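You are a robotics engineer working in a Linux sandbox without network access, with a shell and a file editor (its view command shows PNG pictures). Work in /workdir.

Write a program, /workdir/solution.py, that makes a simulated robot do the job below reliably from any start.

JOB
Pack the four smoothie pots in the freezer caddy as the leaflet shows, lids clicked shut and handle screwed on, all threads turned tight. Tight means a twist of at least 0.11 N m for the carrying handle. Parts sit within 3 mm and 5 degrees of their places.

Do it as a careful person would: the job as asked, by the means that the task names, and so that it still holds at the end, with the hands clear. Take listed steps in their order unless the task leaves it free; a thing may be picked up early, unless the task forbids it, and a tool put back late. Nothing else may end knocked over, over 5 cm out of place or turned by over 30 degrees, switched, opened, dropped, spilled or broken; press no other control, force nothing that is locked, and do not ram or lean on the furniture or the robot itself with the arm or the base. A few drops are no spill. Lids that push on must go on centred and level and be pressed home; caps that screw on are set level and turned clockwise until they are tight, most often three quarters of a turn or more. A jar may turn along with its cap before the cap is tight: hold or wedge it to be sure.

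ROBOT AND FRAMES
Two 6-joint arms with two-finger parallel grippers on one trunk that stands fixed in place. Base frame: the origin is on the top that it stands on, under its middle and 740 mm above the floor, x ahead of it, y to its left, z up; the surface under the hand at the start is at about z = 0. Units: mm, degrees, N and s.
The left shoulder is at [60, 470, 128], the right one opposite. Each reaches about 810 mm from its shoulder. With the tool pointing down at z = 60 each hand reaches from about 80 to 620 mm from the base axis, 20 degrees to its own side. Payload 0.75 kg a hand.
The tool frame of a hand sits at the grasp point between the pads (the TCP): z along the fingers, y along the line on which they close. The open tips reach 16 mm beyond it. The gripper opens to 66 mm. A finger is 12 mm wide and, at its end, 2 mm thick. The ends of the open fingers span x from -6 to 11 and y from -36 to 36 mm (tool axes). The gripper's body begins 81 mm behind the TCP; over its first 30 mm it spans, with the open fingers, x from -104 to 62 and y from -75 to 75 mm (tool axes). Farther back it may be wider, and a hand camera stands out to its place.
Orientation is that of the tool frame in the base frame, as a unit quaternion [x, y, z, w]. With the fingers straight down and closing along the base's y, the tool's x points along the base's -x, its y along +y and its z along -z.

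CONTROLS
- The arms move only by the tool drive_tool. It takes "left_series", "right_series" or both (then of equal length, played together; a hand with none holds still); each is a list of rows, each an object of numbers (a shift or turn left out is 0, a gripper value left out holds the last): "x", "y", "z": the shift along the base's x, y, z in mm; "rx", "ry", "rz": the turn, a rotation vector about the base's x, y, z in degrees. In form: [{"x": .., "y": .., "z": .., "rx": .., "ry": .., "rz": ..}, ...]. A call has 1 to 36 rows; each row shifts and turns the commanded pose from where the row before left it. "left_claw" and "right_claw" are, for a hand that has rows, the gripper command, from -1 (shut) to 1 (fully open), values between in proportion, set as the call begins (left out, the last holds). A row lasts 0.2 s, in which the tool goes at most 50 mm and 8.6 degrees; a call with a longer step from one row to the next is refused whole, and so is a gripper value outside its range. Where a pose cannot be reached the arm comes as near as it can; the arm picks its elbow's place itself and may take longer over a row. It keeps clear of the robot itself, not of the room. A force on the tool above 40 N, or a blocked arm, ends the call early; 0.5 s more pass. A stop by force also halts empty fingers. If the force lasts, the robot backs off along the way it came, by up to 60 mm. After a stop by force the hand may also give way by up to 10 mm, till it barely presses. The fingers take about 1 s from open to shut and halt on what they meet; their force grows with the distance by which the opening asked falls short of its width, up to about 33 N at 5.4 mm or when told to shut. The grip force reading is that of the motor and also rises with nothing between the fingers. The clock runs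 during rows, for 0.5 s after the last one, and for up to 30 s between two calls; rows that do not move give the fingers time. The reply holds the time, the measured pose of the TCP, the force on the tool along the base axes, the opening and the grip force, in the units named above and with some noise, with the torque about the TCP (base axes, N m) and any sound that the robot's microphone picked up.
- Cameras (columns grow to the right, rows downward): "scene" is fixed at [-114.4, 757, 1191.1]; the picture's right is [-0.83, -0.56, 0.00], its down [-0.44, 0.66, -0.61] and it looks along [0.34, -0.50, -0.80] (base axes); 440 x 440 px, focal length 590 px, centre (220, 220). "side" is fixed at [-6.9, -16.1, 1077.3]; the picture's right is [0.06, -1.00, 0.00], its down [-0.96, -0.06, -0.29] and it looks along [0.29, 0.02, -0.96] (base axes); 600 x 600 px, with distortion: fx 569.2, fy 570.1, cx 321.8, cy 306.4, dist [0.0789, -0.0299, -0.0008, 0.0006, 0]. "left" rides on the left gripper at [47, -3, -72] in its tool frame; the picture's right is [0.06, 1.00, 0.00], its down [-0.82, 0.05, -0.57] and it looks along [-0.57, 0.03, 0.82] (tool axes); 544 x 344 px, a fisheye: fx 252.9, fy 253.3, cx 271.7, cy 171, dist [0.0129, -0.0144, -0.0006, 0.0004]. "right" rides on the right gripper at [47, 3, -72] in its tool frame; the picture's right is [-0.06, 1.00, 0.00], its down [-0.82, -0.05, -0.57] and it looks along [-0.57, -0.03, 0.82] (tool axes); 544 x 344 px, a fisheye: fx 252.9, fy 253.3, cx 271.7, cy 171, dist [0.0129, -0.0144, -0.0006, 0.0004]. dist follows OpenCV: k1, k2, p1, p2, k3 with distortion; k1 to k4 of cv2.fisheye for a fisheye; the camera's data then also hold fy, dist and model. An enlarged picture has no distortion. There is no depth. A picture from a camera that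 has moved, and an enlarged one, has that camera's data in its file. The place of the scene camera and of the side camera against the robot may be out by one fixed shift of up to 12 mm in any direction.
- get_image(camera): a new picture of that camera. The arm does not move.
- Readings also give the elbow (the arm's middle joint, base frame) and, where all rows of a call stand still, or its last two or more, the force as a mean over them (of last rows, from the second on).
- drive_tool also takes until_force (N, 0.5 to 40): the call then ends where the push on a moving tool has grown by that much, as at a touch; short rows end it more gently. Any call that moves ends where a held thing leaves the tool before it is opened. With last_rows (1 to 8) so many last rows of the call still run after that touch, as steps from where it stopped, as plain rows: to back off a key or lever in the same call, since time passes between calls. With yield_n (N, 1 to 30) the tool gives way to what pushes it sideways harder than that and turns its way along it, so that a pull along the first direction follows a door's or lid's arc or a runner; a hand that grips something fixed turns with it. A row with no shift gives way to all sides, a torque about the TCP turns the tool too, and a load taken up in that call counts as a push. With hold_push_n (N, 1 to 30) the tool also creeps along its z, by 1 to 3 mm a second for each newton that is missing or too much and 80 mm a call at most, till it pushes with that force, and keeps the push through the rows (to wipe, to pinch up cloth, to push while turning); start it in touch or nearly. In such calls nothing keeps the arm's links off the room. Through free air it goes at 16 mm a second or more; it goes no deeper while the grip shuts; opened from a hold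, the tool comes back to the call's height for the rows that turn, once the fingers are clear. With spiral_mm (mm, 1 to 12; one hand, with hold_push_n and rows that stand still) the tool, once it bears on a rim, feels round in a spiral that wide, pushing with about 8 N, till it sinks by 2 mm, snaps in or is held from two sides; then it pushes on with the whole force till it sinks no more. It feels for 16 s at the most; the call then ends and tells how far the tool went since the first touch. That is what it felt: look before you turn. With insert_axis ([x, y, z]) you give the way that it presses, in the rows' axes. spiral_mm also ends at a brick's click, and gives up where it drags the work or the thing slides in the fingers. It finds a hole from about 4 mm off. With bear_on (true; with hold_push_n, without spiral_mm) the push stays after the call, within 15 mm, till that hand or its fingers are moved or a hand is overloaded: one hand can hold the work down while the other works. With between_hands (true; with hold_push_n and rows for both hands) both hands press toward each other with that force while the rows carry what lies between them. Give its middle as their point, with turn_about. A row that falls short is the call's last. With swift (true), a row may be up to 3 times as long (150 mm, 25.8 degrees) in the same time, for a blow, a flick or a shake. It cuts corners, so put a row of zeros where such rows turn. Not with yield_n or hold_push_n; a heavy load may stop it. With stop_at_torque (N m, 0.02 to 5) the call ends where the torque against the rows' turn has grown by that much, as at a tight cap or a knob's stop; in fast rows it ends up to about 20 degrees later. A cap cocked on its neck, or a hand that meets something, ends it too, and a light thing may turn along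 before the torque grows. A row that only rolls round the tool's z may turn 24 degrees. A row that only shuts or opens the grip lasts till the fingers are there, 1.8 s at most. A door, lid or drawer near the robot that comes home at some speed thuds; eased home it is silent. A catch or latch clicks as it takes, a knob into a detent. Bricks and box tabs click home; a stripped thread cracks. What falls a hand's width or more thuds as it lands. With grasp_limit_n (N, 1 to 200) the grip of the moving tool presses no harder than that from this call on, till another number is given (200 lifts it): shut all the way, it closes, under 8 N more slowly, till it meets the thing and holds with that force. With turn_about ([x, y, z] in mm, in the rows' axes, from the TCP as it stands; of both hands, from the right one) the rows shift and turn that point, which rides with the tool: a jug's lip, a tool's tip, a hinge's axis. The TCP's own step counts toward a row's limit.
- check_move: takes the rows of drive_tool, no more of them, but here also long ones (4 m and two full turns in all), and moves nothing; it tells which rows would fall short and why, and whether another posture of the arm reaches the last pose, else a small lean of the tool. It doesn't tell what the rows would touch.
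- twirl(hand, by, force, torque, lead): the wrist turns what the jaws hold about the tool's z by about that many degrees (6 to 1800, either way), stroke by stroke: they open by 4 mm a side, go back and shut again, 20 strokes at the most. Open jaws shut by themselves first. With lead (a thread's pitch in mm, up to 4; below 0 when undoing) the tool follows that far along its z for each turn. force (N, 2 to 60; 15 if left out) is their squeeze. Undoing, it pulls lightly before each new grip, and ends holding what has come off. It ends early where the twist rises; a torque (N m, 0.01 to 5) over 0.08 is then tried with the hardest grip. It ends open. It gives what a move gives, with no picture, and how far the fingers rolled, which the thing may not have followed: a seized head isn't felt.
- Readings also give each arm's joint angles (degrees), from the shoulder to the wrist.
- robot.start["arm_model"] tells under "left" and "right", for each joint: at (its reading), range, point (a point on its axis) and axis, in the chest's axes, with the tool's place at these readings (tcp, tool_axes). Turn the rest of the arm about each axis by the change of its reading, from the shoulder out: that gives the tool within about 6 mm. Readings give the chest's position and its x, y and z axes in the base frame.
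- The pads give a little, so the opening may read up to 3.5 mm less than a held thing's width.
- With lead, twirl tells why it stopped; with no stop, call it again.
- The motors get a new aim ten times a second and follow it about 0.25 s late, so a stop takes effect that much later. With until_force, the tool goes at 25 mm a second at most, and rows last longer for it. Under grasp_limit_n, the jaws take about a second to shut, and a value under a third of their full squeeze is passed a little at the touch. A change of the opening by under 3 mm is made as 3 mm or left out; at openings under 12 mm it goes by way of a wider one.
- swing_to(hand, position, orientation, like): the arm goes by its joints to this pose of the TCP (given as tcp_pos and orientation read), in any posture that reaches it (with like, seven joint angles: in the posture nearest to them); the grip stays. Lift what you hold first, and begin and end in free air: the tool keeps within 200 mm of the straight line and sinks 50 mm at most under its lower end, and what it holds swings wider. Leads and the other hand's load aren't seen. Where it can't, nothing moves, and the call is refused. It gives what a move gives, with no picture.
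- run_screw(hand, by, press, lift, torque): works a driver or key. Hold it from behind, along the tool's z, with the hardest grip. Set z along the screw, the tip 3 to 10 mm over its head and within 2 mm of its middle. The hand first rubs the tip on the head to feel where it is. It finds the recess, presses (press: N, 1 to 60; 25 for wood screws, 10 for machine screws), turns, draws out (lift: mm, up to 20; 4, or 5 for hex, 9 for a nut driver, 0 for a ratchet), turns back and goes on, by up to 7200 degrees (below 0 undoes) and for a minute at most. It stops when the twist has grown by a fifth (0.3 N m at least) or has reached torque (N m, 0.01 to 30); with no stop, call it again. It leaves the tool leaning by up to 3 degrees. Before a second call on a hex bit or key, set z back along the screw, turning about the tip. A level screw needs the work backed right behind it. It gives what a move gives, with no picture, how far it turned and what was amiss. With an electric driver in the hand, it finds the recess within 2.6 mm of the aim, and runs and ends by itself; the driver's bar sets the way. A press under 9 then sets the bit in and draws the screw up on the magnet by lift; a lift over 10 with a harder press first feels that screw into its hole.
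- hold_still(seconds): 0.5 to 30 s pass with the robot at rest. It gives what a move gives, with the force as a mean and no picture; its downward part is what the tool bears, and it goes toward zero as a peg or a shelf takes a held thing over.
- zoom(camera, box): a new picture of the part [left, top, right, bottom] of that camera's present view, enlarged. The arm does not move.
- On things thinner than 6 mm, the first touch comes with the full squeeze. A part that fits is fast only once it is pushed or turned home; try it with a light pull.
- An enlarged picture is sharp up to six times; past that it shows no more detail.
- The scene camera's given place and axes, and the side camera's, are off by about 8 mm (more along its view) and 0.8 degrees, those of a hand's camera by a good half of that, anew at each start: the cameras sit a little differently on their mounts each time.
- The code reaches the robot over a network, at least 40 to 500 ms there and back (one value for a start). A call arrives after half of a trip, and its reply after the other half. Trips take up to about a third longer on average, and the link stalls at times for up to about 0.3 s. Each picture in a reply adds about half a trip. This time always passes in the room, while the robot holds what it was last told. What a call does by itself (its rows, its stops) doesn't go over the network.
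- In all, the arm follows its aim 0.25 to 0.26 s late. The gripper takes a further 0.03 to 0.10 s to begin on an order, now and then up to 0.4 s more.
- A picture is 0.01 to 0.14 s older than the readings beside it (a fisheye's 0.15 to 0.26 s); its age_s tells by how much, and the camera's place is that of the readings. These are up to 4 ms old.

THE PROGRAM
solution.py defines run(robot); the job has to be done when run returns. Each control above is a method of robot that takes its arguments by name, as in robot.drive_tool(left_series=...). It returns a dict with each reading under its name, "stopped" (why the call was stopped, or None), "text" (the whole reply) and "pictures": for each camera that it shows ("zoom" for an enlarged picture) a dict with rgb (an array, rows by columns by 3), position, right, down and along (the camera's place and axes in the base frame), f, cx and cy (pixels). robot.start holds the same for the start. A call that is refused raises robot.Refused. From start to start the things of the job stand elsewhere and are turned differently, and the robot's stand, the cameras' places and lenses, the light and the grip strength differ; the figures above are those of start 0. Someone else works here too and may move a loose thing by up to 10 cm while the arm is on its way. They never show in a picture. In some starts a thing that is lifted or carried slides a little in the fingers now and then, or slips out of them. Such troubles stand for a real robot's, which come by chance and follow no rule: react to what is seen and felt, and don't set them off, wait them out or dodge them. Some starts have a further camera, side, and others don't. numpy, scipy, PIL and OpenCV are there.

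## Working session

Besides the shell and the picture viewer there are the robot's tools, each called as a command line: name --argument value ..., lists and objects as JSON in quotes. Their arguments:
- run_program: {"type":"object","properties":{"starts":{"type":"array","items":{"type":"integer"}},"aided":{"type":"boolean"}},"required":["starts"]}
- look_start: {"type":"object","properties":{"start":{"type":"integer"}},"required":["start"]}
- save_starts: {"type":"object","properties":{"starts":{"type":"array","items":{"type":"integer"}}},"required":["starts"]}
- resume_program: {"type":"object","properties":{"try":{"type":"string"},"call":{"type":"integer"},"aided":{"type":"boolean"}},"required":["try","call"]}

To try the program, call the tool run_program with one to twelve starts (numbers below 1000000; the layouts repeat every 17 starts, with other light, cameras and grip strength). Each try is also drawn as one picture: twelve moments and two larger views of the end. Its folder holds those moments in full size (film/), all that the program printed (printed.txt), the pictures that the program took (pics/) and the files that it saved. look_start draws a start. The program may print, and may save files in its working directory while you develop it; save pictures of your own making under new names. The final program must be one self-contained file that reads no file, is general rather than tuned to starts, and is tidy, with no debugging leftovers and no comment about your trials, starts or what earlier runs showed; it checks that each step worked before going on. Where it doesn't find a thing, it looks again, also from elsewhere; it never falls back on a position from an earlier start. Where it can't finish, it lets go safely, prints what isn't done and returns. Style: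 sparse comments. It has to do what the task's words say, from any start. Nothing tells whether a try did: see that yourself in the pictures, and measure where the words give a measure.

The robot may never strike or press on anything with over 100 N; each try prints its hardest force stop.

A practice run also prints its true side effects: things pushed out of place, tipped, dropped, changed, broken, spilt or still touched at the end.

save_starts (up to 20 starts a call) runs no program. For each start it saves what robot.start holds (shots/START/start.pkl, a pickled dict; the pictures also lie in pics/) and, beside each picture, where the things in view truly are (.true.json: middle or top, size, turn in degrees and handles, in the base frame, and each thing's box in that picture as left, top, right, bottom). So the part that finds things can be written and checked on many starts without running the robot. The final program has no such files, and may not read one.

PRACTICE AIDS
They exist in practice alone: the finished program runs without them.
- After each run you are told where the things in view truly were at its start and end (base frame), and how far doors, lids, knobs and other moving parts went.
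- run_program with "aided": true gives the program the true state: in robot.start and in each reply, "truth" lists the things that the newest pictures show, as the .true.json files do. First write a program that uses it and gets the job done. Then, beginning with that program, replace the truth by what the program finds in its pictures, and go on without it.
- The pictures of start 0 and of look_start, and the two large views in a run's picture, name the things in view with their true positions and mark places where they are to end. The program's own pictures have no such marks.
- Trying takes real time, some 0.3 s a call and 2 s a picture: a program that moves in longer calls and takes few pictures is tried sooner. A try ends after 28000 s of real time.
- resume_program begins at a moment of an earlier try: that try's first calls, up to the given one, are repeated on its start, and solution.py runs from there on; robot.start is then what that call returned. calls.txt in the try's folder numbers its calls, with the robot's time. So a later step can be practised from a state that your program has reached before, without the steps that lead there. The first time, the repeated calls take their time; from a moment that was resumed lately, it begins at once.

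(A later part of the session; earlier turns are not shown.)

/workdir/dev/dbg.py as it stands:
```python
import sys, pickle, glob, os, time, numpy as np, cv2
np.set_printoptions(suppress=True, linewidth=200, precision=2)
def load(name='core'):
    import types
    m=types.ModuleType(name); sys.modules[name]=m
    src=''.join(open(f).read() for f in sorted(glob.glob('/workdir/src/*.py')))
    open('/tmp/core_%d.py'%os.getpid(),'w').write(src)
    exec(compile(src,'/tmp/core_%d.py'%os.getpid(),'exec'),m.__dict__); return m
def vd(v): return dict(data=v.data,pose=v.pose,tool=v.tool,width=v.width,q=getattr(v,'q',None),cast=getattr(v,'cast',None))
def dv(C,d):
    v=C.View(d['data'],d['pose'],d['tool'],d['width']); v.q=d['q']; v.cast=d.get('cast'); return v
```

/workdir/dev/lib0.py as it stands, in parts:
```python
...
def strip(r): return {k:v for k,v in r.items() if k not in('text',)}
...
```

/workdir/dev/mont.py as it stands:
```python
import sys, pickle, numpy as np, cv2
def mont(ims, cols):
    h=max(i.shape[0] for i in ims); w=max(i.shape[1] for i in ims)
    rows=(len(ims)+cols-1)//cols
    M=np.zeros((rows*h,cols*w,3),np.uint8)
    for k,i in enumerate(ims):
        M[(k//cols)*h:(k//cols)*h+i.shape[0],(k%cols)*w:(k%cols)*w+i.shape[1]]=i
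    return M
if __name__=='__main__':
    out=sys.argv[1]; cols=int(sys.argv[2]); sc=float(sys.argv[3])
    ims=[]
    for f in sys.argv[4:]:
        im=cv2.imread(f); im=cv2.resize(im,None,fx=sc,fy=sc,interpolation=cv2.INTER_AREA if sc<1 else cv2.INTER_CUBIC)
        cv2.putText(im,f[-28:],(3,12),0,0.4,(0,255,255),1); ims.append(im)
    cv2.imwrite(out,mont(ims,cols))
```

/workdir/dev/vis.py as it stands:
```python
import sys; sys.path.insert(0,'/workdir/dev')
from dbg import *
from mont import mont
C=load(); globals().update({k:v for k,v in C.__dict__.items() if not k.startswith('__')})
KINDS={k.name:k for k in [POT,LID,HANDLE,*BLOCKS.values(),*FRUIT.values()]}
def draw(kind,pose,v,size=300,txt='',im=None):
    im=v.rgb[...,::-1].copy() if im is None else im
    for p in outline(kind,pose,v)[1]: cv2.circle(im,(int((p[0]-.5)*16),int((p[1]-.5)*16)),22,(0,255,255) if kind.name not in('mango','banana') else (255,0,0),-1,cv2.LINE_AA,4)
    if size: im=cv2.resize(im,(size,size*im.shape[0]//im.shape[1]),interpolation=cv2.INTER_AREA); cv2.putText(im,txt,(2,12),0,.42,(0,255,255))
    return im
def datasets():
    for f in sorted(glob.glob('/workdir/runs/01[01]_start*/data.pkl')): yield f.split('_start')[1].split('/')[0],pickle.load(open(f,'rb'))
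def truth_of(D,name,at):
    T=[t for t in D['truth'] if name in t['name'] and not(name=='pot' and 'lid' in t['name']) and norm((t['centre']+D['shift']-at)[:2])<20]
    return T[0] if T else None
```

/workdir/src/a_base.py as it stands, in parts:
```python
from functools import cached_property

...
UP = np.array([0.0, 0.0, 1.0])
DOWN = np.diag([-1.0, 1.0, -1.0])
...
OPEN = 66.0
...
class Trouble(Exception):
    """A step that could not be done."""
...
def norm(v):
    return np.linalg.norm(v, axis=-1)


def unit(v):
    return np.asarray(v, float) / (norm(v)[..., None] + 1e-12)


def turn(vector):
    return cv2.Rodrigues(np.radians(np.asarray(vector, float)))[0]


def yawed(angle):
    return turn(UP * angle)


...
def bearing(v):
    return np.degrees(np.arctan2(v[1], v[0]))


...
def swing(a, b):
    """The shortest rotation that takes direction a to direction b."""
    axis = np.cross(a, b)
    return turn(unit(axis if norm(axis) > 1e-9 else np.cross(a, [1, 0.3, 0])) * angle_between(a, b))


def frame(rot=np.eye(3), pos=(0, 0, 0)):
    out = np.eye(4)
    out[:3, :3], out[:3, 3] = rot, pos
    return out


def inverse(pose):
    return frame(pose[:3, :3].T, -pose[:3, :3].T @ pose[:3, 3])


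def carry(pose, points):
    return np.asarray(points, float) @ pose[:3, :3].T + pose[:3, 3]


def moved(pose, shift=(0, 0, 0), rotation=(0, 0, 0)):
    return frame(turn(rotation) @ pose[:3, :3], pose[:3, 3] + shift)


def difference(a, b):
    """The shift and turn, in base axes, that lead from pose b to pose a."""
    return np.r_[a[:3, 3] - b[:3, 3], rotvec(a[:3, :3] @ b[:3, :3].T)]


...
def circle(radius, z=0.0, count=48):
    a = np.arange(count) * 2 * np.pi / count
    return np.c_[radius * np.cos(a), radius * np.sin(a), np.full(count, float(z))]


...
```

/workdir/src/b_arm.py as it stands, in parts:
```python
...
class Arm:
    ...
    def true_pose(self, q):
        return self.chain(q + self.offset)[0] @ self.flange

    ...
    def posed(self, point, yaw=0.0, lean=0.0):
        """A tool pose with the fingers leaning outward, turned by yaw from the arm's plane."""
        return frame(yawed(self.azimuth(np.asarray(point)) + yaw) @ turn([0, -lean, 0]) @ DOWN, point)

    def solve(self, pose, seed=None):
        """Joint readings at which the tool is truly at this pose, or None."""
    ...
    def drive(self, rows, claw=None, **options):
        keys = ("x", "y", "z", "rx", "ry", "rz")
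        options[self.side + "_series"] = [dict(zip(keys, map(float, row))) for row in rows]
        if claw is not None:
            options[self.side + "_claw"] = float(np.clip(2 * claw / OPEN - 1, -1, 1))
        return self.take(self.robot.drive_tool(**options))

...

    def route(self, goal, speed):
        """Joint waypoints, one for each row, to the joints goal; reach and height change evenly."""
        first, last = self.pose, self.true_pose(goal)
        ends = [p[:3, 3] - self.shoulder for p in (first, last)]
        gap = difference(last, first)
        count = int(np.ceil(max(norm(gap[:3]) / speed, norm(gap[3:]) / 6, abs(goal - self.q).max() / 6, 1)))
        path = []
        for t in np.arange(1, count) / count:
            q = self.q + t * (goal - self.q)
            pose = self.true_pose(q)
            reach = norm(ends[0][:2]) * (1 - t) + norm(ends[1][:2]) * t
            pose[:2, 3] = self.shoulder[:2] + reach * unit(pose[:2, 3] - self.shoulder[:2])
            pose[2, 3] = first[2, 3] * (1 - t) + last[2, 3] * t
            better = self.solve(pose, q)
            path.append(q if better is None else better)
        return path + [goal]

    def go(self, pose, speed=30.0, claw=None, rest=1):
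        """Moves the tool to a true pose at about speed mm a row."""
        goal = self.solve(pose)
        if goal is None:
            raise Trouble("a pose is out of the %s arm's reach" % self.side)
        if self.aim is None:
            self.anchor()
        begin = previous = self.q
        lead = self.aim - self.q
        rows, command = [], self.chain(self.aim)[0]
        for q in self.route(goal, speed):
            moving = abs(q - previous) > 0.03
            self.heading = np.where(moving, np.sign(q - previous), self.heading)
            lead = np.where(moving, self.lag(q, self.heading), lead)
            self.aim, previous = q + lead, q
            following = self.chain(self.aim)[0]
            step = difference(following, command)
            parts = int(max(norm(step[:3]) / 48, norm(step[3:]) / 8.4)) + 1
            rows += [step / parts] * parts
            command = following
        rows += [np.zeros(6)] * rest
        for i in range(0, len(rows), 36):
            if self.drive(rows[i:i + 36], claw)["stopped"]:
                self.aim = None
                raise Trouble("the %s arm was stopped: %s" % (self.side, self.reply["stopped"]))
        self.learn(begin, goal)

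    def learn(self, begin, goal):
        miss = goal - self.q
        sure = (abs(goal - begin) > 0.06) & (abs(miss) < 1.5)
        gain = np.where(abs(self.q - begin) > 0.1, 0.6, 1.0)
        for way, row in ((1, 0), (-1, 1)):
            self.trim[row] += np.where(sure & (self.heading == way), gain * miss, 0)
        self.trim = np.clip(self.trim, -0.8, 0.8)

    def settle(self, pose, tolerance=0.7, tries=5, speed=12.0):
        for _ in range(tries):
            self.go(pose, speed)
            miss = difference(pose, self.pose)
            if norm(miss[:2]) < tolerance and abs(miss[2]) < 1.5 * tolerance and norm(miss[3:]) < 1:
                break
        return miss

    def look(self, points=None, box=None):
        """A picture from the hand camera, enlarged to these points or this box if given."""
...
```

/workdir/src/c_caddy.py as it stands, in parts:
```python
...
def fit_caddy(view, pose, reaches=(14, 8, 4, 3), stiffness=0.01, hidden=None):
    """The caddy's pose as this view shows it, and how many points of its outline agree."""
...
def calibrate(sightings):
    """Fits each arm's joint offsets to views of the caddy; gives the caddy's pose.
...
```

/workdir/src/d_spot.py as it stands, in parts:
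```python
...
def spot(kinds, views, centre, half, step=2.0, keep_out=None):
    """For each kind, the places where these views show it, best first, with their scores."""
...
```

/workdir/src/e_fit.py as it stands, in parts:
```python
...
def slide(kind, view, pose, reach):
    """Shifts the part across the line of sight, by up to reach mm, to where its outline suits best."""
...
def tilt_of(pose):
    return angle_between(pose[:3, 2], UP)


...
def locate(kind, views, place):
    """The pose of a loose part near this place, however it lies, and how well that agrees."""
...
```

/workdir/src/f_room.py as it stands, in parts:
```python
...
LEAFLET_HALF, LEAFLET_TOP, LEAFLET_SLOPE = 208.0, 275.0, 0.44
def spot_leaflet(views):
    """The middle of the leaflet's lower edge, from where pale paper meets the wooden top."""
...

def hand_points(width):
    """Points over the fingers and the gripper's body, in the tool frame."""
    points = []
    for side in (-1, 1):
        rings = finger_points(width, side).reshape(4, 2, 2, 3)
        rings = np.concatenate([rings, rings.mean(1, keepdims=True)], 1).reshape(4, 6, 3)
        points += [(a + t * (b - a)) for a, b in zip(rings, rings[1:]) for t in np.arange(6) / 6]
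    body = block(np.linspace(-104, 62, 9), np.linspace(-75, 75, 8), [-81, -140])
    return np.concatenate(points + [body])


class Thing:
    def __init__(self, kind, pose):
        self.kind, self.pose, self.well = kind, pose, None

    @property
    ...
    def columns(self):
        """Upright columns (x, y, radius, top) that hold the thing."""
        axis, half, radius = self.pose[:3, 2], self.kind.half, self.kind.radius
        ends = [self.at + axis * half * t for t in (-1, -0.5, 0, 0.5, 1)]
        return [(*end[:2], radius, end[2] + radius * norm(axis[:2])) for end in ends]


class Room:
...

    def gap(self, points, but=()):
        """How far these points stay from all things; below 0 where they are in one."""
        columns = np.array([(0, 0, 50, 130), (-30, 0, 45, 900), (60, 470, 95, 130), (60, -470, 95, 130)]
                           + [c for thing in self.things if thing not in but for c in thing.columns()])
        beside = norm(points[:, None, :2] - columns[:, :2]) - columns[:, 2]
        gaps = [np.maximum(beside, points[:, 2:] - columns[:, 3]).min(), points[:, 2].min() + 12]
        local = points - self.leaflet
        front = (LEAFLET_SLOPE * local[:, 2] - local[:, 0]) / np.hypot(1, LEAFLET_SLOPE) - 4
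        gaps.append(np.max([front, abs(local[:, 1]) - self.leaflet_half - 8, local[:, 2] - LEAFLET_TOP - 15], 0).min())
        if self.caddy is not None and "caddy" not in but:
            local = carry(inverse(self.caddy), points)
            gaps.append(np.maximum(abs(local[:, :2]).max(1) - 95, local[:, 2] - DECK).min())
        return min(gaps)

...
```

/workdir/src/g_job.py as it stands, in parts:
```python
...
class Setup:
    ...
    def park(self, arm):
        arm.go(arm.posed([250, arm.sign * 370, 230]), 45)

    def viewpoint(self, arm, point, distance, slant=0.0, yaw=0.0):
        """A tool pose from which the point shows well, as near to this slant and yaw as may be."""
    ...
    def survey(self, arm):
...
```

View /workdir/dev/m1.png

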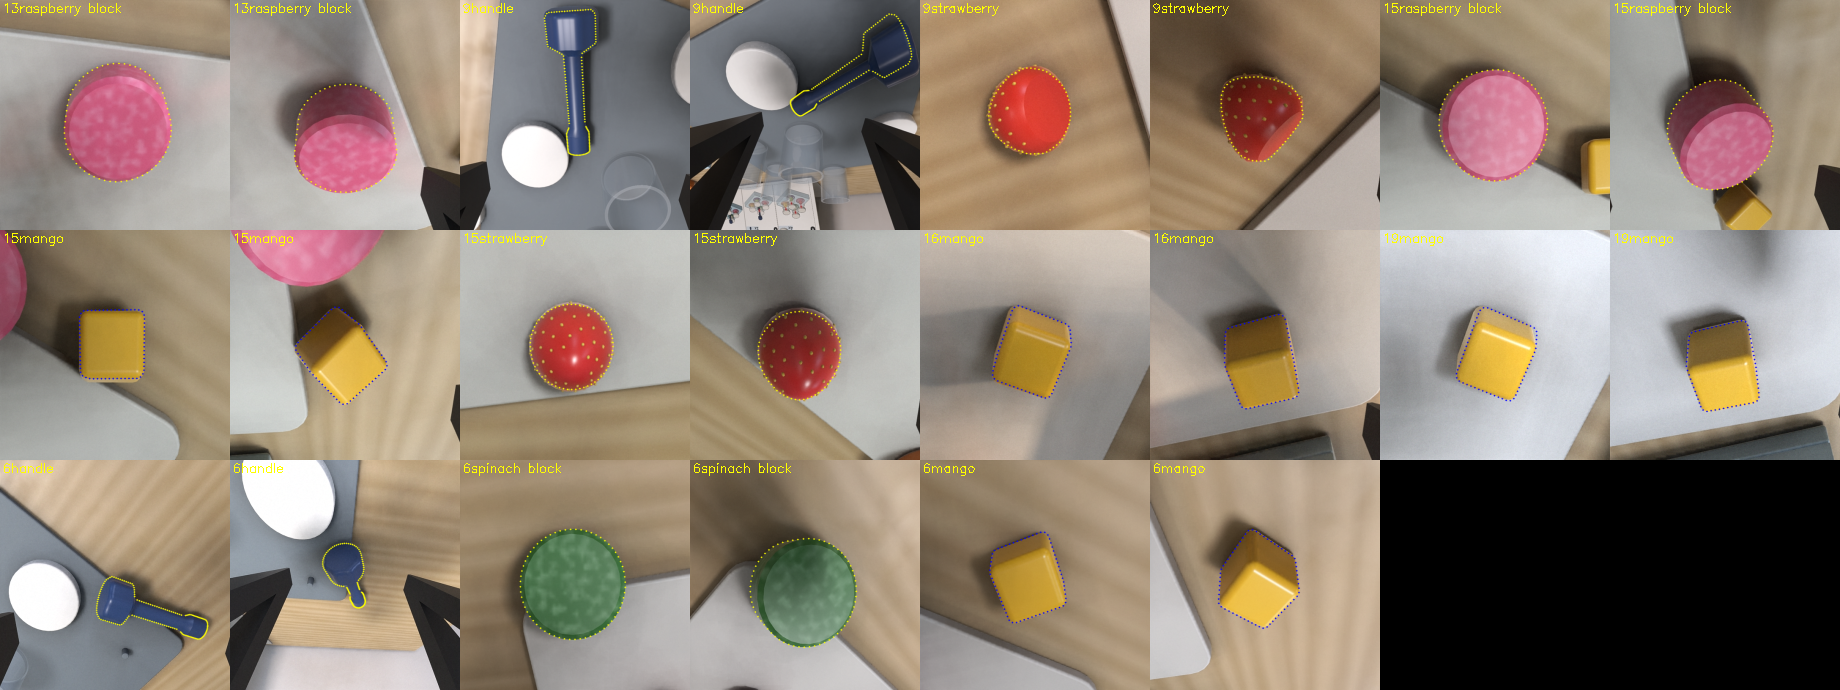

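```bash
cd /workdir; python - <<'E'
s=open('src/f_room.py').read()
s=s.replace("gaps = [np.maximum(beside, points[:, 2:] - columns[:, 3]).min(), points[:, 2].min() + 12]","gaps = [np.maximum(beside, points[:, 2:] - columns[:, 3]).min()]")
s=s.replace('''        self.kind, self.pose, self.well = kind, pose, None
''','''        self.kind, self.pose, self.well, self.held = kind, pose, None, None
''')
s=s.replace('''        axis, half, radius = self.pose[:3, 2], self.kind.half, self.kind.radius
        ends = [self.at + axis * half * t for t in (-1, -0.5, 0, 0.5, 1)]
        return [(*end[:2], radius, end[2] + radius * norm(axis[:2])) for end in ends]
''','''        axis, half, radius = self.pose[:3, 2], self.kind.half, self.kind.radius * (1.3 if self.kind.square else 1)
        ends = [self.at + axis * half * t for t in ((1,) if axis[2] > 0.999 else (-1, -0.5, 0, 0.5, 1))]
        return [(*end[:2], radius, end[2] + radius * norm(axis[:2])) for end in ends]
''')
s=s.replace('''def hand_points(width):''','''@lru_cache
def hand_points(width):''')
s=s.replace('''    def gap(self, points, but=()):''','''    def set_caddy(self, pose):
        pose = frame(yawed(bearing(pose[:3, 0])), pose[:3, 3] * [1, 1, 0])
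        for thing in self.things:
            if thing.well:
                thing.pose = pose @ inverse(self.caddy) @ thing.pose
        self.caddy = pose

    def gap(self, points, but=()):''')
open('src/f_room.py','w').write(s)
s=open('src/a_base.py').read().replace('from functools import cached_property','from functools import cached_property, lru_cache')
open('src/a_base.py','w').write(s)
E
cat > src/h_hands.py <<'E'


PINCH = np.array([0.0, 0.0, 13.0])
STILL = np.zeros(6)


def hold(lean, height):
    """A part's pose in the tool frame when leaning fingers pinch its axis at this height."""
    rot = turn([0, -lean, 0]) @ DOWN
    return inverse(frame(rot, UP * height - rot @ PINCH))


class Hands(Setup):
    """Looks at, picks up, carries and lowers single parts."""

    def strain(self, arm, pose, width, floor, but):
        """How awkward or tight a pose of the tool is; infinite where it can't be had."""
        q = arm.solve(pose) if pose[2, 2] < -0.3 else None
        if q is None or arm.solve(moved(pose, UP * 40), q) is None:
            return np.inf
        points = carry(pose, hand_points(round(width)))
        gap = min(self.room.gap(points, but), points[-144:, 2].min() - 6)
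        low = points[:, 2].min() - floor
        if gap < 2 or low < -1:
            return np.inf
        return (max(14 - gap, 0) / 4 + max(2 - low, 0) + max(65 - q[2], 0) ** 2 / 400 + max(35 - q[4], 0) / 15
                + abs(q[3]) / 100 + abs(q[5]) / 250)

    def best_spin(self, arm, kind, pose, held, width, floor, but):
        """The least strain of holding a part at this pose, and the turn about its axis that gives it."""
        return min((self.strain(arm, pose @ frame(yawed(spin)) @ inverse(held), width, floor, but), spin)
                   for spin in range(0, 360, 90 if kind.square else 20))

    def raised(self, arm, pose, height):
        """The pose at this height or above, drawn in or out till it can be reached."""
        out = unit((pose[:3, 3] - arm.shoulder) * [1, 1, 0])
        for shift in (0, -15, 15, -30, 30, -50, 50, -80, 80):
            trial = moved(pose, UP * max(height - pose[2, 3], 0) + shift * out)
            if arm.solve(trial) is not None:
                return trial
        return None

    def travel(self, arm, goal, claw=None, load=None, speed=35.0):
        """Goes up as far as is needed, across, and down to the goal."""
        cloud = hand_points(round(max(arm.width, claw or 0)))
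        if load is not None:
            cloud = np.r_[cloud, carry(load.held, load.kind.cloud[::4])]
        end = arm.solve(goal)
        if end is None:
            raise Trouble("a pose is out of the %s arm's reach" % arm.side)
        for height in np.arange(min(arm.pose[2, 3], goal[2, 3]), 340, 15):
            first = arm.pose if arm.pose[2, 3] > height - 8 else self.raised(arm, arm.pose, height)
            last = goal if goal[2, 3] > height - 8 else self.raised(arm, goal, height)
            if first is None or last is None:
                continue
            begin = arm.q if arm.pose[2, 3] > height - 8 else arm.solve(first)
            way = [carry(arm.true_pose(q), cloud) for q in arm.route(begin, arm.solve(last), 20)]
            if all(self.room.gap(points, [load]) > 11 and points[:, 2].min() > 16 for points in way):
                break
        else:
            raise Trouble("no free way for the %s arm" % arm.side)
        if begin is not arm.q:
            arm.go(first, 25, rest=0)
        arm.go(last, speed, claw, rest=2 if last is goal else 0)
        if last is not goal:
            arm.go(goal, 18, rest=2)

    def look_at(self, arm, thing, margin=16):
        reach = thing.kind.radius + margin
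        if thing.kind is HANDLE:
            return arm.look(carry(thing.pose, thing.kind.cloud) + margin * unit(np.random.randn(len(thing.kind.cloud), 3)))
        return arm.look(thing.at + np.r_[circle(reach, -thing.kind.half, 12), circle(reach, thing.kind.half, 12)])

    def inspect(self, arm, thing):
        """Measures a loose part from two sides; tells how well it was seen."""
        views, kind = [], thing.kind
        for distance, slant, yaw in ((200, 22, -35), (150, 36, 35)):
            pose = self.viewpoint(arm, thing.at, distance + 60 * (kind is HANDLE), slant, yaw)
            if pose is None:
                continue
            self.travel(arm, pose, OPEN)
            views.append(self.look_at(arm, thing, 70 if kind is HANDLE and len(views) == 0 else 18))
            pose, share = locate(kind, views, thing.at)
            log("  inspect", kind.name, round(share, 2), pose[:3, 3], "tilt", round(tilt_of(pose), 1), view=(kind, pose, views[-1]))  #dev
            if share < 0.4:
                return 0.0
            thing.pose = pose
        if views and tilt_of(thing.pose) < (9 if kind in (MANGO, STRAWBERRY) else 4):
            level = frame(swing(thing.pose[:3, 2], UP) @ thing.pose[:3, :3], thing.at)
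            thing.pose = fit(kind, views, level, (5, 5, 5, 0.01, 0.01, 10))[0]
        return share if views else 0.0

    def opening(self, kind):
        return min(OPEN, 2 * kind.radius + 15)

    def pick(self, arm, thing, held, spin):
        kind = thing.kind

        def grasp():
            return thing.pose @ frame(yawed(spin)) @ inverse(held)

        self.travel(arm, moved(grasp(), UP * (28 + kind.bite)), self.opening(kind))
        view = self.look_at(arm, thing, 12)
        pose, share = fit(kind, [view], slide(kind, view, thing.pose, 4)[0], (2, 2, 1, 0.3, 0.3, 2), first=thing.pose)
        log("  above", round(share, 2), difference(pose, thing.pose), view=(kind, pose, view))  #dev
        if share < 0.4:
            raise Trouble("the %s is no longer where it was" % kind.name)
        thing.pose = pose
        arm.settle(moved(grasp(), UP * (9 + kind.bite)), 1.2, 3)
        arm.go(moved(grasp(), UP * 5), 8)
        miss = arm.settle(grasp(), 1.0, 3, 6)
        arm.drive([STILL], claw=0, grasp_limit_n=kind.force)
        arm.drive([STILL] * 3)
        thing.held = inverse(arm.pose) @ thing.pose @ frame(yawed(spin))
        thing.held[1, 3] = 0
        log("  gripped", miss, "w", arm.width, arm.reply[arm.side + "_gripper_force"])  #dev
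        if abs(arm.width - 2 * kind.radius + 2) > 5:
            raise Trouble("the %s is not between the fingers" % kind.name)
        arm.go(moved(grasp(), UP * 30), 15)

    def in_hand(self, arm, thing, view):
        """Measures how the part sits in the fingers."""
        kind, tool = thing.kind, view.tool
        loose = (2, 0.3, 2, 1, 4, 1) if kind in (POT, LID, HANDLE) else (1.5, 0.3, 1, 0.7, 1.5, 1)
        pose, share = fit(kind, [view], tool @ thing.held, loose, tool[:3, :3])
        log("  in hand", round(share, 2), difference(inverse(tool) @ pose, thing.held), view=(kind, pose, view))  #dev
        if share > 0.4:
            thing.held = inverse(tool) @ pose
        return share

    def sight(self, arm, thing, target):
        """One look at the held part and the caddy; gives the tool pose that puts it at the target."""
        view = arm.look(box=[112, 0, 432, 320])
        self.in_hand(arm, thing, view)
        caddy, count = fit_caddy(view, self.room.caddy, (10, 6, 4, 3), 0.3)
        log("  caddy", count, difference(caddy @ target, self.room.caddy @ target))  #dev
        if count < 50:
            raise Trouble("the caddy is not where it was")
        self.room.set_caddy(caddy)
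        return caddy @ target @ inverse(thing.held)

    def creep(self, arm, goal, high, low, step, tolerance):
        """Lowers the tool from high to low above the goal, a step at a time and only while it is in line."""
        height = high
        for _ in range(int((high - low) / step) + 10):
            arm.go(moved(goal, UP * height), 6)
            miss = difference(moved(goal, UP * height), arm.pose)
            log("   creep %.1f" % height, miss, arm.reply[arm.side + "_contact_force"])  #dev
            if norm(miss[:2]) < tolerance:
                if height <= low:
                    break
                height = max(height - step, low)
        return miss

    def let_go(self, arm, thing, wider):
        arm.drive([STILL], claw=min(arm.width + wider, OPEN))
        arm.drive([STILL] * 2)
        thing.pose, thing.held = arm.pose @ thing.held, None
        arm.go(moved(arm.pose, UP * 12), 6)
        arm.go(self.raised(arm, arm.pose, arm.pose[2, 3] + 30), 20)
E
python - <<'E'
s=open('/workdir/src/b_arm.py').read()
s=s.replace('''    def route(self, goal, speed):''','''    def route(self, begin, goal, speed):''').replace('first, last = self.pose, self.true_pose(goal)','first, last = self.true_pose(begin), self.true_pose(goal)')
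s=s.replace('abs(goal - self.q).max() / 6, 1)','abs(goal - begin).max() / 6, 1)').replace('q = self.q + t * (goal - self.q)','q = begin + t * (goal - begin)').replace('self.route(goal, speed)','self.route(begin, goal, speed)')
s=s.replace('''        self.learn(begin, goal)
''','''        trace(self, begin, goal)  #dev
        self.learn(begin, goal)
''')
open('/workdir/src/b_arm.py','w').write(s)
s=open('/workdir/dev/dbg.py').read()
s=s.replace("    exec(compile(","    m.log=m.trace=lambda *a,**k:None\n    exec(compile(")
open('/workdir/dev/dbg.py','w').write(s)
E
cat > dev/exp.py <<'E'
import sys
sys.path.insert(0,'/workdir/dev')
from vis import *
out=open('out.txt','w'); os.makedirs('v',exist_ok=True); N=[0]; TR=[]; CALLS=[0]
def P(*a,view=None):
    if view is not None:
        N[0]+=1; a=a+('#%d'%N[0],); k,p,v=view
        cv2.imwrite('v/%03d.jpg'%N[0],draw(k,p,v,None) if k is not None else v.rgb[...,::-1])
        cv2.imwrite('v/%03d.png'%N[0],v.rgb[...,::-1])
        d=vd(v); d['data']={a:b for a,b in d['data'].items() if a!='rgb'}; pickle.dump((k and k.name,p,d),open('v/%03d.pkl'%N[0],'wb'))
    print('%4d'%CALLS[0],*a,file=out,flush=True)
C.log=P
tf=open('trace.txt','w')
def tr(a,begin,goal): print(a.side[0],*np.r_[begin,goal,a.aim,a.q,a.heading,a.reply[a.side+'_contact_force']].round(3),file=tf,flush=True)
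C.trace=tr
class Counted:
    def __init__(s,r,base=0): s.r=r; s.start=r.start; s.Refused=r.Refused; CALLS[0]=base
    def __getattr__(s,n):
        f=getattr(s.r,n)
        def g(**k):
            CALLS[0]+=1; r=f(**k)
            ex=[l for l in r['text'].split('\n') if l.strip() and not any(w in l for w in('clock','left_','right_','chest','joints allow','icture','truth'))]
            if ex and n not in('zoom','get_image'): P('   text',n,ex)
            return r
        return g
def save(J,fn):
    r=J.robot; J.robot=None
    for a in J.arms: a.robot=None; a.reply={k:v for k,v in a.reply.items() if k!='pictures'}
    ks=[t.kind for t in J.room.things]
    for t in J.room.things: t.kind=t.kind.name
    pickle.dump((J.__dict__,CALLS[0]),open(fn,'wb')); P('saved',fn,'at call',CALLS[0])
    for t,k in zip(J.room.things,ks): t.kind=k
    J.robot=r
    for a in J.arms: a.robot=r
def restore(cls,robot,fn):
    J=cls.__new__(cls); d,n=pickle.load(open(fn,'rb')); J.__dict__.update(d); J.robot=Counted(robot,n)
    for a in J.arms: a.robot=J.robot
    for t in J.room.things: t.kind=KINDS[t.kind]
    return J
def tell(J,name,p,cam='side'):
    T=J.robot.get_image(camera=cam).get('truth') or []
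    c=[t for t in T if 'caddy' in t['name']]; sh=np.r_[J.room.caddy[:2,3]-c[0]['centre'][:2],0] if c else np.zeros(3)
    T=[t for t in T if name in t['name']]
    if not T: return P('   truth',name,None)
    t=min(T,key=lambda t:norm((t['centre']+sh-p)[:2])); P('   truth',name,t['centre']+sh-np.r_[p[:2],0],'tilt',t['tilt'],t['foot_top_z'],'yaw',t['yaw'],'caddy',c and (c[0]['centre'],c[0]['yaw']))
def start_up(J,robot):
    J.calibrate(); views=[]
    for a in J.arms: views+=J.survey(a); J.park(a)
    J.room.leaflet,sc=spot_leaflet(views); J.room.leaflet_half=LEAFLET_HALF
    T=robot.start['truth']; tc=[t for t in T if 'caddy' in t['name']][0]; sh=J.room.caddy[:3,3]-np.r_[tc['centre'][:2],0]
    F=spot([LID,HANDLE,*BLOCKS.values(),*FRUIT.values()],views,(280,0),630,3.,J.room.off_limits)
    for k,c in F.items():
        for p,s in c[:4 if k is LID else 1]: J.room.things.append(Thing(k,frame(pos=(*p,8+min(k.half,12)))))
    for t in T:
        if t['name']=='freezer pot': J.room.things.append(Thing(POT,frame(pos=t['centre']+sh)))
E
cat > solution.py <<'E'
import sys
sys.path.insert(0,'/workdir/dev')
from exp import *
def plan(J,a,th,target,leans,height):
    k=th.kind; best=(np.inf,)
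    for lean in leans:
        held=hold(lean,height); c1,s1=J.best_spin(a,k,th.pose,held,J.opening(k),carry(th.pose,k.cloud)[:,2].min(),[th])
        if c1==np.inf: continue
        c2,s2=J.best_spin(a,k,J.room.caddy@target,held,2*k.radius+6,0,[th,'caddy']+[t for t in J.room.things if t.well and norm((t.at-carry(J.room.caddy,target[:3,3]))[:2])<20])
        best=min(best,(c1+c2+abs(lean)/30,lean,s1,s2))
    P('plan',k.name,best); return best[1:]
def run(robot):
    J=Hands(Counted(robot)); start_up(J,robot); save(J,'state0.pkl'); a=J.left
    for well in WELLS:
        th=[t for t in J.room.things if t.kind is POT and not t.well][0]
        J.inspect(a,th); target=frame(pos=(*WELLS[well],DECK+31))
        lean,s1,s2=plan(J,a,th,target,range(0,46,8),31-POT.bite); J.pick(a,th,hold(lean,31-POT.bite),s1)
        target=target@frame(yawed(s2)); J.travel(a,moved(J.room.caddy@target@inverse(th.held),UP*18),load=th); P('q',a.q)
        g=J.sight(a,th,target); J.creep(a,g,8,5,3,1.); g=J.sight(a,th,target); J.creep(a,g,3,-6,2.25,.8); g=J.sight(a,th,target)
        J.creep(a,g,-12,-24,6,1.5); J.sight(a,th,target); J.let_go(a,th,14); th.well=well
        v=J.look_at(a,th); p,s=locate(POT,[v],th.at); P('placed',s,(inverse(J.room.caddy)@p)[:3,3],view=(POT,p,v)); J.travel(a,a.posed([250,370,230])); tell(J,'freezer pot',th.at)
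    save(J,'state1.pkl')
E
```

```text
(no output)
```

run_program --starts '[1]' --aided true

```text
start 1: the program ran to its end; ended at 368 s after 247 calls; force stops 0; side effects: none; picture: runs/012_start1/film.png
truly, at the start (base frame, mm): freezer caddy middle [358.0, -32.0, 24.0], turned -88.0 degrees; freezer pot middle [460.0, 249.0, 39.0], turned 92.0 degrees; frozen spinach block middle [342.0, -249.0, 19.0], turned -4.0 degrees; banana chunk middle [237.0, -264.0, 20.0], turned -149.0 degrees; freezer pot middle [417.0, 172.0, 39.0], turned -93.0 degrees; frozen carrot block middle [408.0, -186.0, 19.0], turned -58.0 degrees; mango cube middle [245.0, -214.0, 19.0], turned -138.0 degrees; freezer pot middle [263.0, 214.0, 39.0], turned 47.0 degrees; frozen raspberry block middle [267.0, -329.0, 19.0], turned 127.0 degrees; hulled strawberry middle [350.0, -365.0, 22.0], turned -90.0 degrees; freezer pot middle [350.0, 130.0, 39.0], turned -90.0 degrees; frozen blueberry block middle [428.0, -291.0, 19.0], turned -76.0 degrees; kiwi chunk middle [304.0, -393.0, 17.0], turned -105.0 degrees; pot lid middle [350.0, 310.0, 14.0], turned -90.0 degrees; pot lid middle [207.0, 376.0, 10.0], turned 52.0 degrees; pot lid middle [140.0, 188.0, 6.0], turned -111.0 degrees
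truly, at the end (base frame, mm): freezer caddy middle [358.0, -32.0, 24.0], turned -88.0 degrees; freezer pot middle [400.0, 14.0, 45.0], turned 131.0 degrees; frozen spinach block middle [342.0, -249.0, 19.0], turned -4.0 degrees; banana chunk middle [237.0, -264.0, 20.0], turned -149.0 degrees; freezer pot middle [403.0, -73.0, 45.0], turned -39.0 degrees; frozen carrot block middle [408.0, -186.0, 19.0], turned -58.0 degrees; mango cube middle [245.0, -214.0, 19.0], turned -138.0 degrees; freezer pot middle [312.0, 11.0, 45.0], turned 36.0 degrees; frozen raspberry block middle [267.0, -329.0, 19.0], turned 127.0 degrees; hulled strawberry middle [350.0, -365.0, 22.0], turned -90.0 degrees; freezer pot middle [316.0, -77.0, 45.0], turned -118.0 degrees; frozen blueberry block middle [428.0, -291.0, 19.0], turned -76.0 degrees; kiwi chunk middle [304.0, -393.0, 17.0], turned -105.0 degrees; pot lid middle [350.0, 310.0, 14.0], turned -90.0 degrees; pot lid middle [207.0, 376.0, 10.0], turned 52.0 degrees; pot lid middle [140.0, 188.0, 6.0], turned -111.0 degrees
```

```bash
cd /workdir; cat runs/012_start1/out.txt | cut -c1-170
```

```text
  74 saved state0.pkl at call 74
  76   inspect pot 0.87 [450.47 251.75  39.49] tilt 0.4 #1
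  78   inspect pot 0.81 [450.48 251.84  40.07] tilt 0.6 #2
  78 plan pot (np.float64(0.8307395421033639), 8, 260, 40)
  80   above 0.86 [-0.29 -0.08 -0.57 -0.22  0.14  0.09] #3
  86   gripped [ 0.46  0.29 -0.43  0.14  0.05  0.06] w 51.3 12.4
  90 q [53.81 39.52 54.    1.1  75.49  9.1 ]
  91   in hand 0.64 [ 0.44  0.15  0.08  0.14  0.1  -0.03] #4
  91   caddy 202 [ 0.33  0.26 -0.49 -0.08  0.17  0.02]
  92    creep 8.0 [ 1.93  0.89  0.04  0.18 -0.45  0.01] [17.3, -24.1, 1.1]
  93    creep 8.0 [ 0.45 -0.4  -0.12  0.05 -0.19 -0.16] [12.0, -16.5, -0.8]
  94    creep 5.0 [-0.48  1.4  -1.2   0.34  0.26 -0.03] [2.6, -4.0, 6.2]
  95    creep 5.0 [ 0.54 -1.48  1.14 -0.3  -0.19 -0.02] [-4.1, 4.3, 1.4]
  96    creep 5.0 [-1.59  2.06 -1.92  0.35  0.21  0.27] [-15.4, 21.3, -4.8]
  97    creep 5.0 [-0.73  1.33 -2.44  0.07  0.08 -0.06] [8.7, -11.9, -1.5]
  98    creep 5.0 [-0.02  0.45  1.28  0.09 -0.02 -0.08] [17.8, -24.9, 0.3]
  99   in hand 0.6 [-0.14  0.03  0.17  0.06 -0.15  0.02] #5
  99   caddy 193 [ 0.15  0.27  0.27 -0.07  0.06 -0.01]
 100    creep 3.0 [ 1.5  -1.61  0.53 -0.2  -0.26  0.08] [17.9, -22.7, 0.8]
 101    creep 3.0 [ 0.15  0.37  0.04 -0.1   0.06  0.17] [-15.5, 21.3, -4.9]
 102    creep 0.8 [ 0.72 -0.44 -0.51 -0.17 -0.04 -0.12] [17.7, -24.0, 1.2]
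 103    creep 0.8 [ 0.38 -0.5   1.71  0.19 -0.36 -0.17] [-4.3, 4.8, 1.3]
 104    creep -1.5 [-0.26 -0.44  1.01 -0.05 -0.14  0.11] [-11.6, 16.4, -1.0]
 105    creep -3.8 [ 0.24 -0.38  2.61 -0.29  0.14  0.15] [5.5, -6.9, 5.3]
 106    creep -6.0 [-0.64 -0.85 -1.99 -0.05  0.3  -0.05] [14.7, -21.2, -1.4]
 107    creep -6.0 [-0.47  0.58  0.23  0.32  0.01  0.22] [-15.8, 20.6, -4.2]
 108   in hand 0.57 [-0.02  0.   -0.1  -0.05 -0.12  0.02] #6
 108   caddy 184 [ 0.31  0.3  -0.42 -0.04  0.05  0.03]
 109    creep -12.0 [ 0.46 -0.42  0.36  0.07 -0.17 -0.05] [-2.1, 2.9, 2.4]
 110    creep -18.0 [-0.03 -0.52 -0.55 -0.11  0.06 -0.03] [3.1, -3.9, 5.8]
 111    creep -24.0 [ 0.46  0.16 -1.84  0.07 -0.05 -0.04] [4.3, -5.2, 8.8]
 112   in hand 0.59 [ 0.71 -0.   -0.65 -0.    0.65  0.03] #7
 112   caddy 162 [ 0.17 -0.09 -0.22 -0.07  0.08 -0.01]
 117 placed 0.5967222490985408 [-43.55  42.89  45.32] #8
 119    truth freezer pot [ 1.89 -1.39 45.  ] tilt 0 [14.0, 76.0] yaw 131.0 caddy ([358.0, -32.0, 24.0], -88.0)
 121   inspect pot 0.89 [407.86 174.32  39.25] tilt 0.3 #9
 123   inspect pot 0.8 [408.14 174.39  39.88] tilt 0.5 #10
 123 plan pot (np.float64(2.0087456706152365), 32, 260, 40)
 125   above 0.85 [-0.23  0.15 -0.11 -0.12  0.06 -0.02] #11
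 131   gripped [ 0.27  0.3   0.25  0.15 -0.19  0.03] w 52.1 12.0
 135 q [60.   38.5  60.97 -7.2  45.88 19.4 ]
 136   in hand 0.57 [-0.35  0.12  0.47  0.04 -0.2  -0.  ] #12
 136   caddy 138 [ 0.15  0.54 -0.57  0.22  0.03  0.07]
 137    creep 8.0 [ 0.33  0.26  0.71  0.18 -0.02  0.03] [-2.3, 4.8, 2.1]
 138    creep 5.0 [ 0.29  0.25 -1.57  0.22 -0.06 -0.04] [2.6, -4.3, 5.5]
 139   in hand 0.59 [ 0.04 -0.01 -0.03 -0.03 -0.03 -0.01] #13
 139   caddy 141 [ 0.08 -0.55 -0.47  0.25  0.04  0.03]
 140    creep 3.0 [ 0.34  0.1   0.6  -0.03 -0.18 -0.04] [-11.6, 20.8, -1.2]
 141    creep 0.8 [-0.75 -0.42  0.57 -0.12  0.4  -0.05] [4.1, -5.2, 5.8]
 142    creep 0.8 [ 1.12 -0.4   1.71 -0.29 -0.48  0.39] [-7.9, 15.6, -1.7]
 143    creep 0.8 [ 0.57 -0.32  0.07 -0.   -0.23  0.18] [15.0, -24.6, -1.5]
 144    creep -1.5 [ 0.4  -0.31 -0.2  -0.06 -0.22  0.15] [-3.8, 8.8, 1.7]
 145    creep -3.8 [ 0.1   0.24  0.96 -0.43  0.23  0.2 ] [-5.4, 8.7, 2.8]
 146    creep -6.0 [-0.65  0.76 -0.74  0.27 -0.15 -0.24] [11.2, -19.7, -0.3]
 147    creep -6.0 [-0.92  0.61 -1.21  0.01  0.28  0.08] [10.4, -16.5, -0.9]
 148    creep -6.0 [-0.05  0.43  0.9   0.26 -0.16 -0.03] [14.9, -24.0, -1.4]
 149   in hand 0.52 [ 0.13  0.03 -0.19 -0.03  0.12  0.03] #14
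 149   caddy 139 [ 0.11 -0.01 -0.19  0.2  -0.02 -0.01]
 150    creep -12.0 [ 0.2  -0.11  3.12  0.07 -0.18  0.13] [-3.1, 5.7, 1.4]
 151    creep -18.0 [ 0.18 -0.16 -0.23  0.02 -0.28  0.07] [1.8, -4.0, 6.3]
 152    creep -24.0 [-0.01 -0.58 -1.94 -0.15  0.21 -0.06] [0.0, 2.4, 6.7]
 153   in hand 0.49 [-0.31  0.04  0.31  0.04 -0.66 -0.01] #15
 153   caddy 121 [ 0.34 -0.01 -0.36 -0.05  0.02 -0.04]
 158 placed 0.43950224755837386 [47.15 44.33 44.35] #16
 160    truth freezer pot [ 0.42  1.03 45.  ] tilt 0 [14.0, 76.0] yaw -39.0 caddy ([358.0, -32.0, 24.0], -88.0)
 162   inspect pot 0.87 [253.31 214.96  39.07] tilt 0.1 #17
 164   inspect pot 0.69 [253.75 214.84  40.07] tilt 0.8 #18
 164 plan pot (np.float64(0.06263564983358358), 0, 300, 20)
 166   above 0.93 [ 0.2  -0.05 -1.01 -0.12  0.04 -0.14] #19
 171   gripped [ 0.38  0.4  -0.09  0.02 -0.23 -0.14] w 51.3 12.3
 175 q [61.56 35.4  60.03  2.19 81.23 -3.3 ]
 176   in hand 0.58 [ 0.02  0.13  0.21  0.23 -0.15  0.02] #20
 176   caddy 270 [-0.86 -0.85 -0.72  0.02  0.06 -0.  ]
 177    creep 8.0 [ 0.17 -0.41 -0.11  0.14 -0.29  0.23] [2.5, -3.2, 5.2]
 178    creep 5.0 [-0.16 -0.16  0.43 -0.27  0.03 -0.25] [0.4, 0.7, 3.9]
 179   in hand 0.66 [-0.07  0.09  0.05 -0.14 -0.14  0.01] #21
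 179   caddy 259 [ 0.37 -0.02 -0.8   0.03  0.04  0.02]
 180    creep 3.0 [0.2  0.89 0.71 0.23 0.09 0.3 ] [2.1, -5.9, 6.0]
 181    creep 3.0 [-0.17  0.04  0.16  0.   -0.04  0.12] [-11.5, 19.4, -4.7]
 182    creep 0.8 [-0.28  0.05 -1.95  0.   -0.04 -0.09] [1.4, -2.5, 5.7]
 183    creep -1.5 [ 0.16  0.49  1.55  0.2   0.08 -0.12] [4.3, -6.4, 5.6]
 184    creep -3.8 [-0.87  0.47 -1.44  0.03 -0.01 -0.12] [-10.0, 17.7, -3.7]
 185    creep -3.8 [-0.11  0.91 -0.63  0.04  0.09  0.02] [7.1, -12.6, -1.6]
 186    creep -3.8 [0.25 0.23 2.78 0.14 0.02 0.06] [11.4, -21.8, -0.6]
 187    creep -6.0 [-0.02 -0.93  0.14 -0.08 -0.07 -0.21] [-11.6, 19.8, -3.4]
 188    creep -6.0 [-0.13  0.26 -0.34  0.09  0.1  -0.02] [-3.8, 7.5, 1.3]
 189   in hand 0.74 [-0.1   0.02  0.07 -0.08 -0.1  -0.  ] #22
 189   caddy 248 [-0.03 -0.11 -0.8   0.02 -0.01  0.01]
 190    creep -12.0 [ 0.67  0.14 -1.15  0.17  0.19  0.17] [3.4, -4.4, 5.6]
 191    creep -18.0 [ 0.35 -0.17  0.89 -0.42 -0.01  0.18] [-4.8, 9.0, 2.2]
 192    creep -24.0 [ 0.31  0.11 -1.62  0.09  0.03 -0.33] [7.8, -15.2, 14.9]
 193   in hand 0.67 [ 0.38 -0.06 -0.5   0.19  0.35  0.03] #23
 193   caddy 221 [-0.18  0.01 -0.65 -0.06 -0.02  0.01]
 198 placed 0.47954084420047227 [-50.42 -47.04  31.82] #24
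 200    truth freezer pot [-0.17  0.28 45.  ] tilt 0 [14.0, 76.0] yaw 36.0 caddy ([358.0, -32.0, 24.0], -88.0)
 202   inspect pot 0.88 [341.09 132.    39.28] tilt 0.2 #25
 204   inspect pot 0.78 [341.45 131.86  39.58] tilt 0.8 #26
 204 plan pot (np.float64(0.9426082429639684), 16, 320, 20)
 206   above 0.87 [ 0.51  0.17 -0.57 -0.19 -0.06  0.42] #27
 211   gripped [ 0.16 -0.79  0.72 -0.23  0.23 -0.09] w 51.3 12.1
 215 q [65.24 41.32 51.61  2.31 67.79  0.6 ]
 216   in hand 0.63 [-0.47  0.24  0.36 -0.04 -0.3  -0.01] #28
 216   caddy 178 [ 0.03  0.28 -0.66  0.07 -0.04 -0.09]
 217    creep 8.0 [-1.4   1.33 -1.13  0.19  0.46  0.3 ] [12.9, -28.6, 2.3]
 218    creep 8.0 [-0.47  0.62 -1.26  0.13 -0.05  0.09] [10.0, -22.3, -1.0]
 219    creep 5.0 [-1.03  1.1  -3.6   0.58  0.11 -0.38] [12.7, -25.7, 0.9]
 220    creep 5.0 [-0.47  0.39  0.92  0.07  0.29  0.3 ] [-3.6, 10.0, 0.2]
 221   in hand 0.67 [ 0.08 -0.01  0.02  0.06  0.05  0.  ] #29
 221   caddy 162 [-0.46  0.09 -1.77  0.16  0.05  0.02]
 222    creep 3.0 [ 0.51  1.14  2.49 -0.11 -0.04  0.06] [2.1, -5.0, 4.0]
 223    creep 3.0 [-0.46  0.99  0.4   0.21  0.03  0.02] [6.5, -15.4, -3.8]
 224    creep 3.0 [-0.85 -0.78 -2.43  0.02  0.28  0.05] [7.9, -16.4, -2.7]
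 225    creep 3.0 [ 0.34  2.12 -2.69  0.67  0.44  0.13] [-9.1, 21.4, -2.7]
 226    creep 3.0 [ 1.62  1.41 -0.1   0.25 -0.08  0.09] [-11.8, 23.1, -4.1]
 227    creep 3.0 [-0.78  0.03 -0.3   0.05 -0.15 -0.08] [-11.5, 23.6, -3.9]
 228    creep 0.8 [ 0.86  0.23 -1.   -0.29  0.22 -0.07] [11.9, -24.0, -1.3]
 229    creep 0.8 [ 1.41  0.41 -2.08  0.17 -0.06 -0.03] [3.5, -9.6, -3.2]
 230    creep 0.8 [-0.62  1.55 -2.6   0.69  0.25  0.03] [-6.8, 14.9, 0.0]
 231    creep 0.8 [-0.86  1.24 -0.55  0.4   0.11 -0.35] [-5.4, 11.9, -0.5]
 232    creep 0.8 [-0.32 -0.89  3.86 -0.3  -0.17 -0.29] [-1.3, 1.0, 2.8]
 233    creep 0.8 [-0.39 -0.49 -2.54  0.1   0.1   0.01] [8.9, -17.5, -1.7]
 234    creep -1.5 [-0.29  0.68  1.55  0.18 -0.15  0.04] [-0.4, 2.3, 4.4]
 235    creep -3.8 [-0.43 -0.53  2.6  -0.14  0.09  0.05] [7.5, -17.6, -3.0]
 236   in hand 0.55 [-0.42  0.03  0.25 -0.09 -0.61 -0.01] #30
 236   caddy 149 [ 0.43 -0.31 -0.35  0.15  0.04 -0.04]
 237    creep -12.0 [-0.35 -0.83 -0.24  0.13 -0.08 -0.04] [-5.7, 11.4, 0.6]
 238    creep -18.0 [-0.44  0.37  2.04 -0.01 -0.16 -0.01] [3.0, -4.2, 6.4]
 239    creep -24.0 [-0.4   0.56 -1.37  0.21  0.17  0.09] [12.7, -26.0, 0.4]
 240   in hand 0.49 [-0.51  0.09  0.31 -0.16 -0.98  0.05] #31
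 240   caddy 120 [ 0.4  -0.3  -0.58  0.16  0.01 -0.02]
 245 placed 0.4980584187009436 [ 51.48 -41.94  36.82] #32
 247    truth freezer pot [ 0.13  1.74 45.  ] tilt 0 [14.0, 76.0] yaw -118.0 caddy ([358.0, -32.0, 24.0], -88.0)
 247 saved state1.pkl at call 247
```

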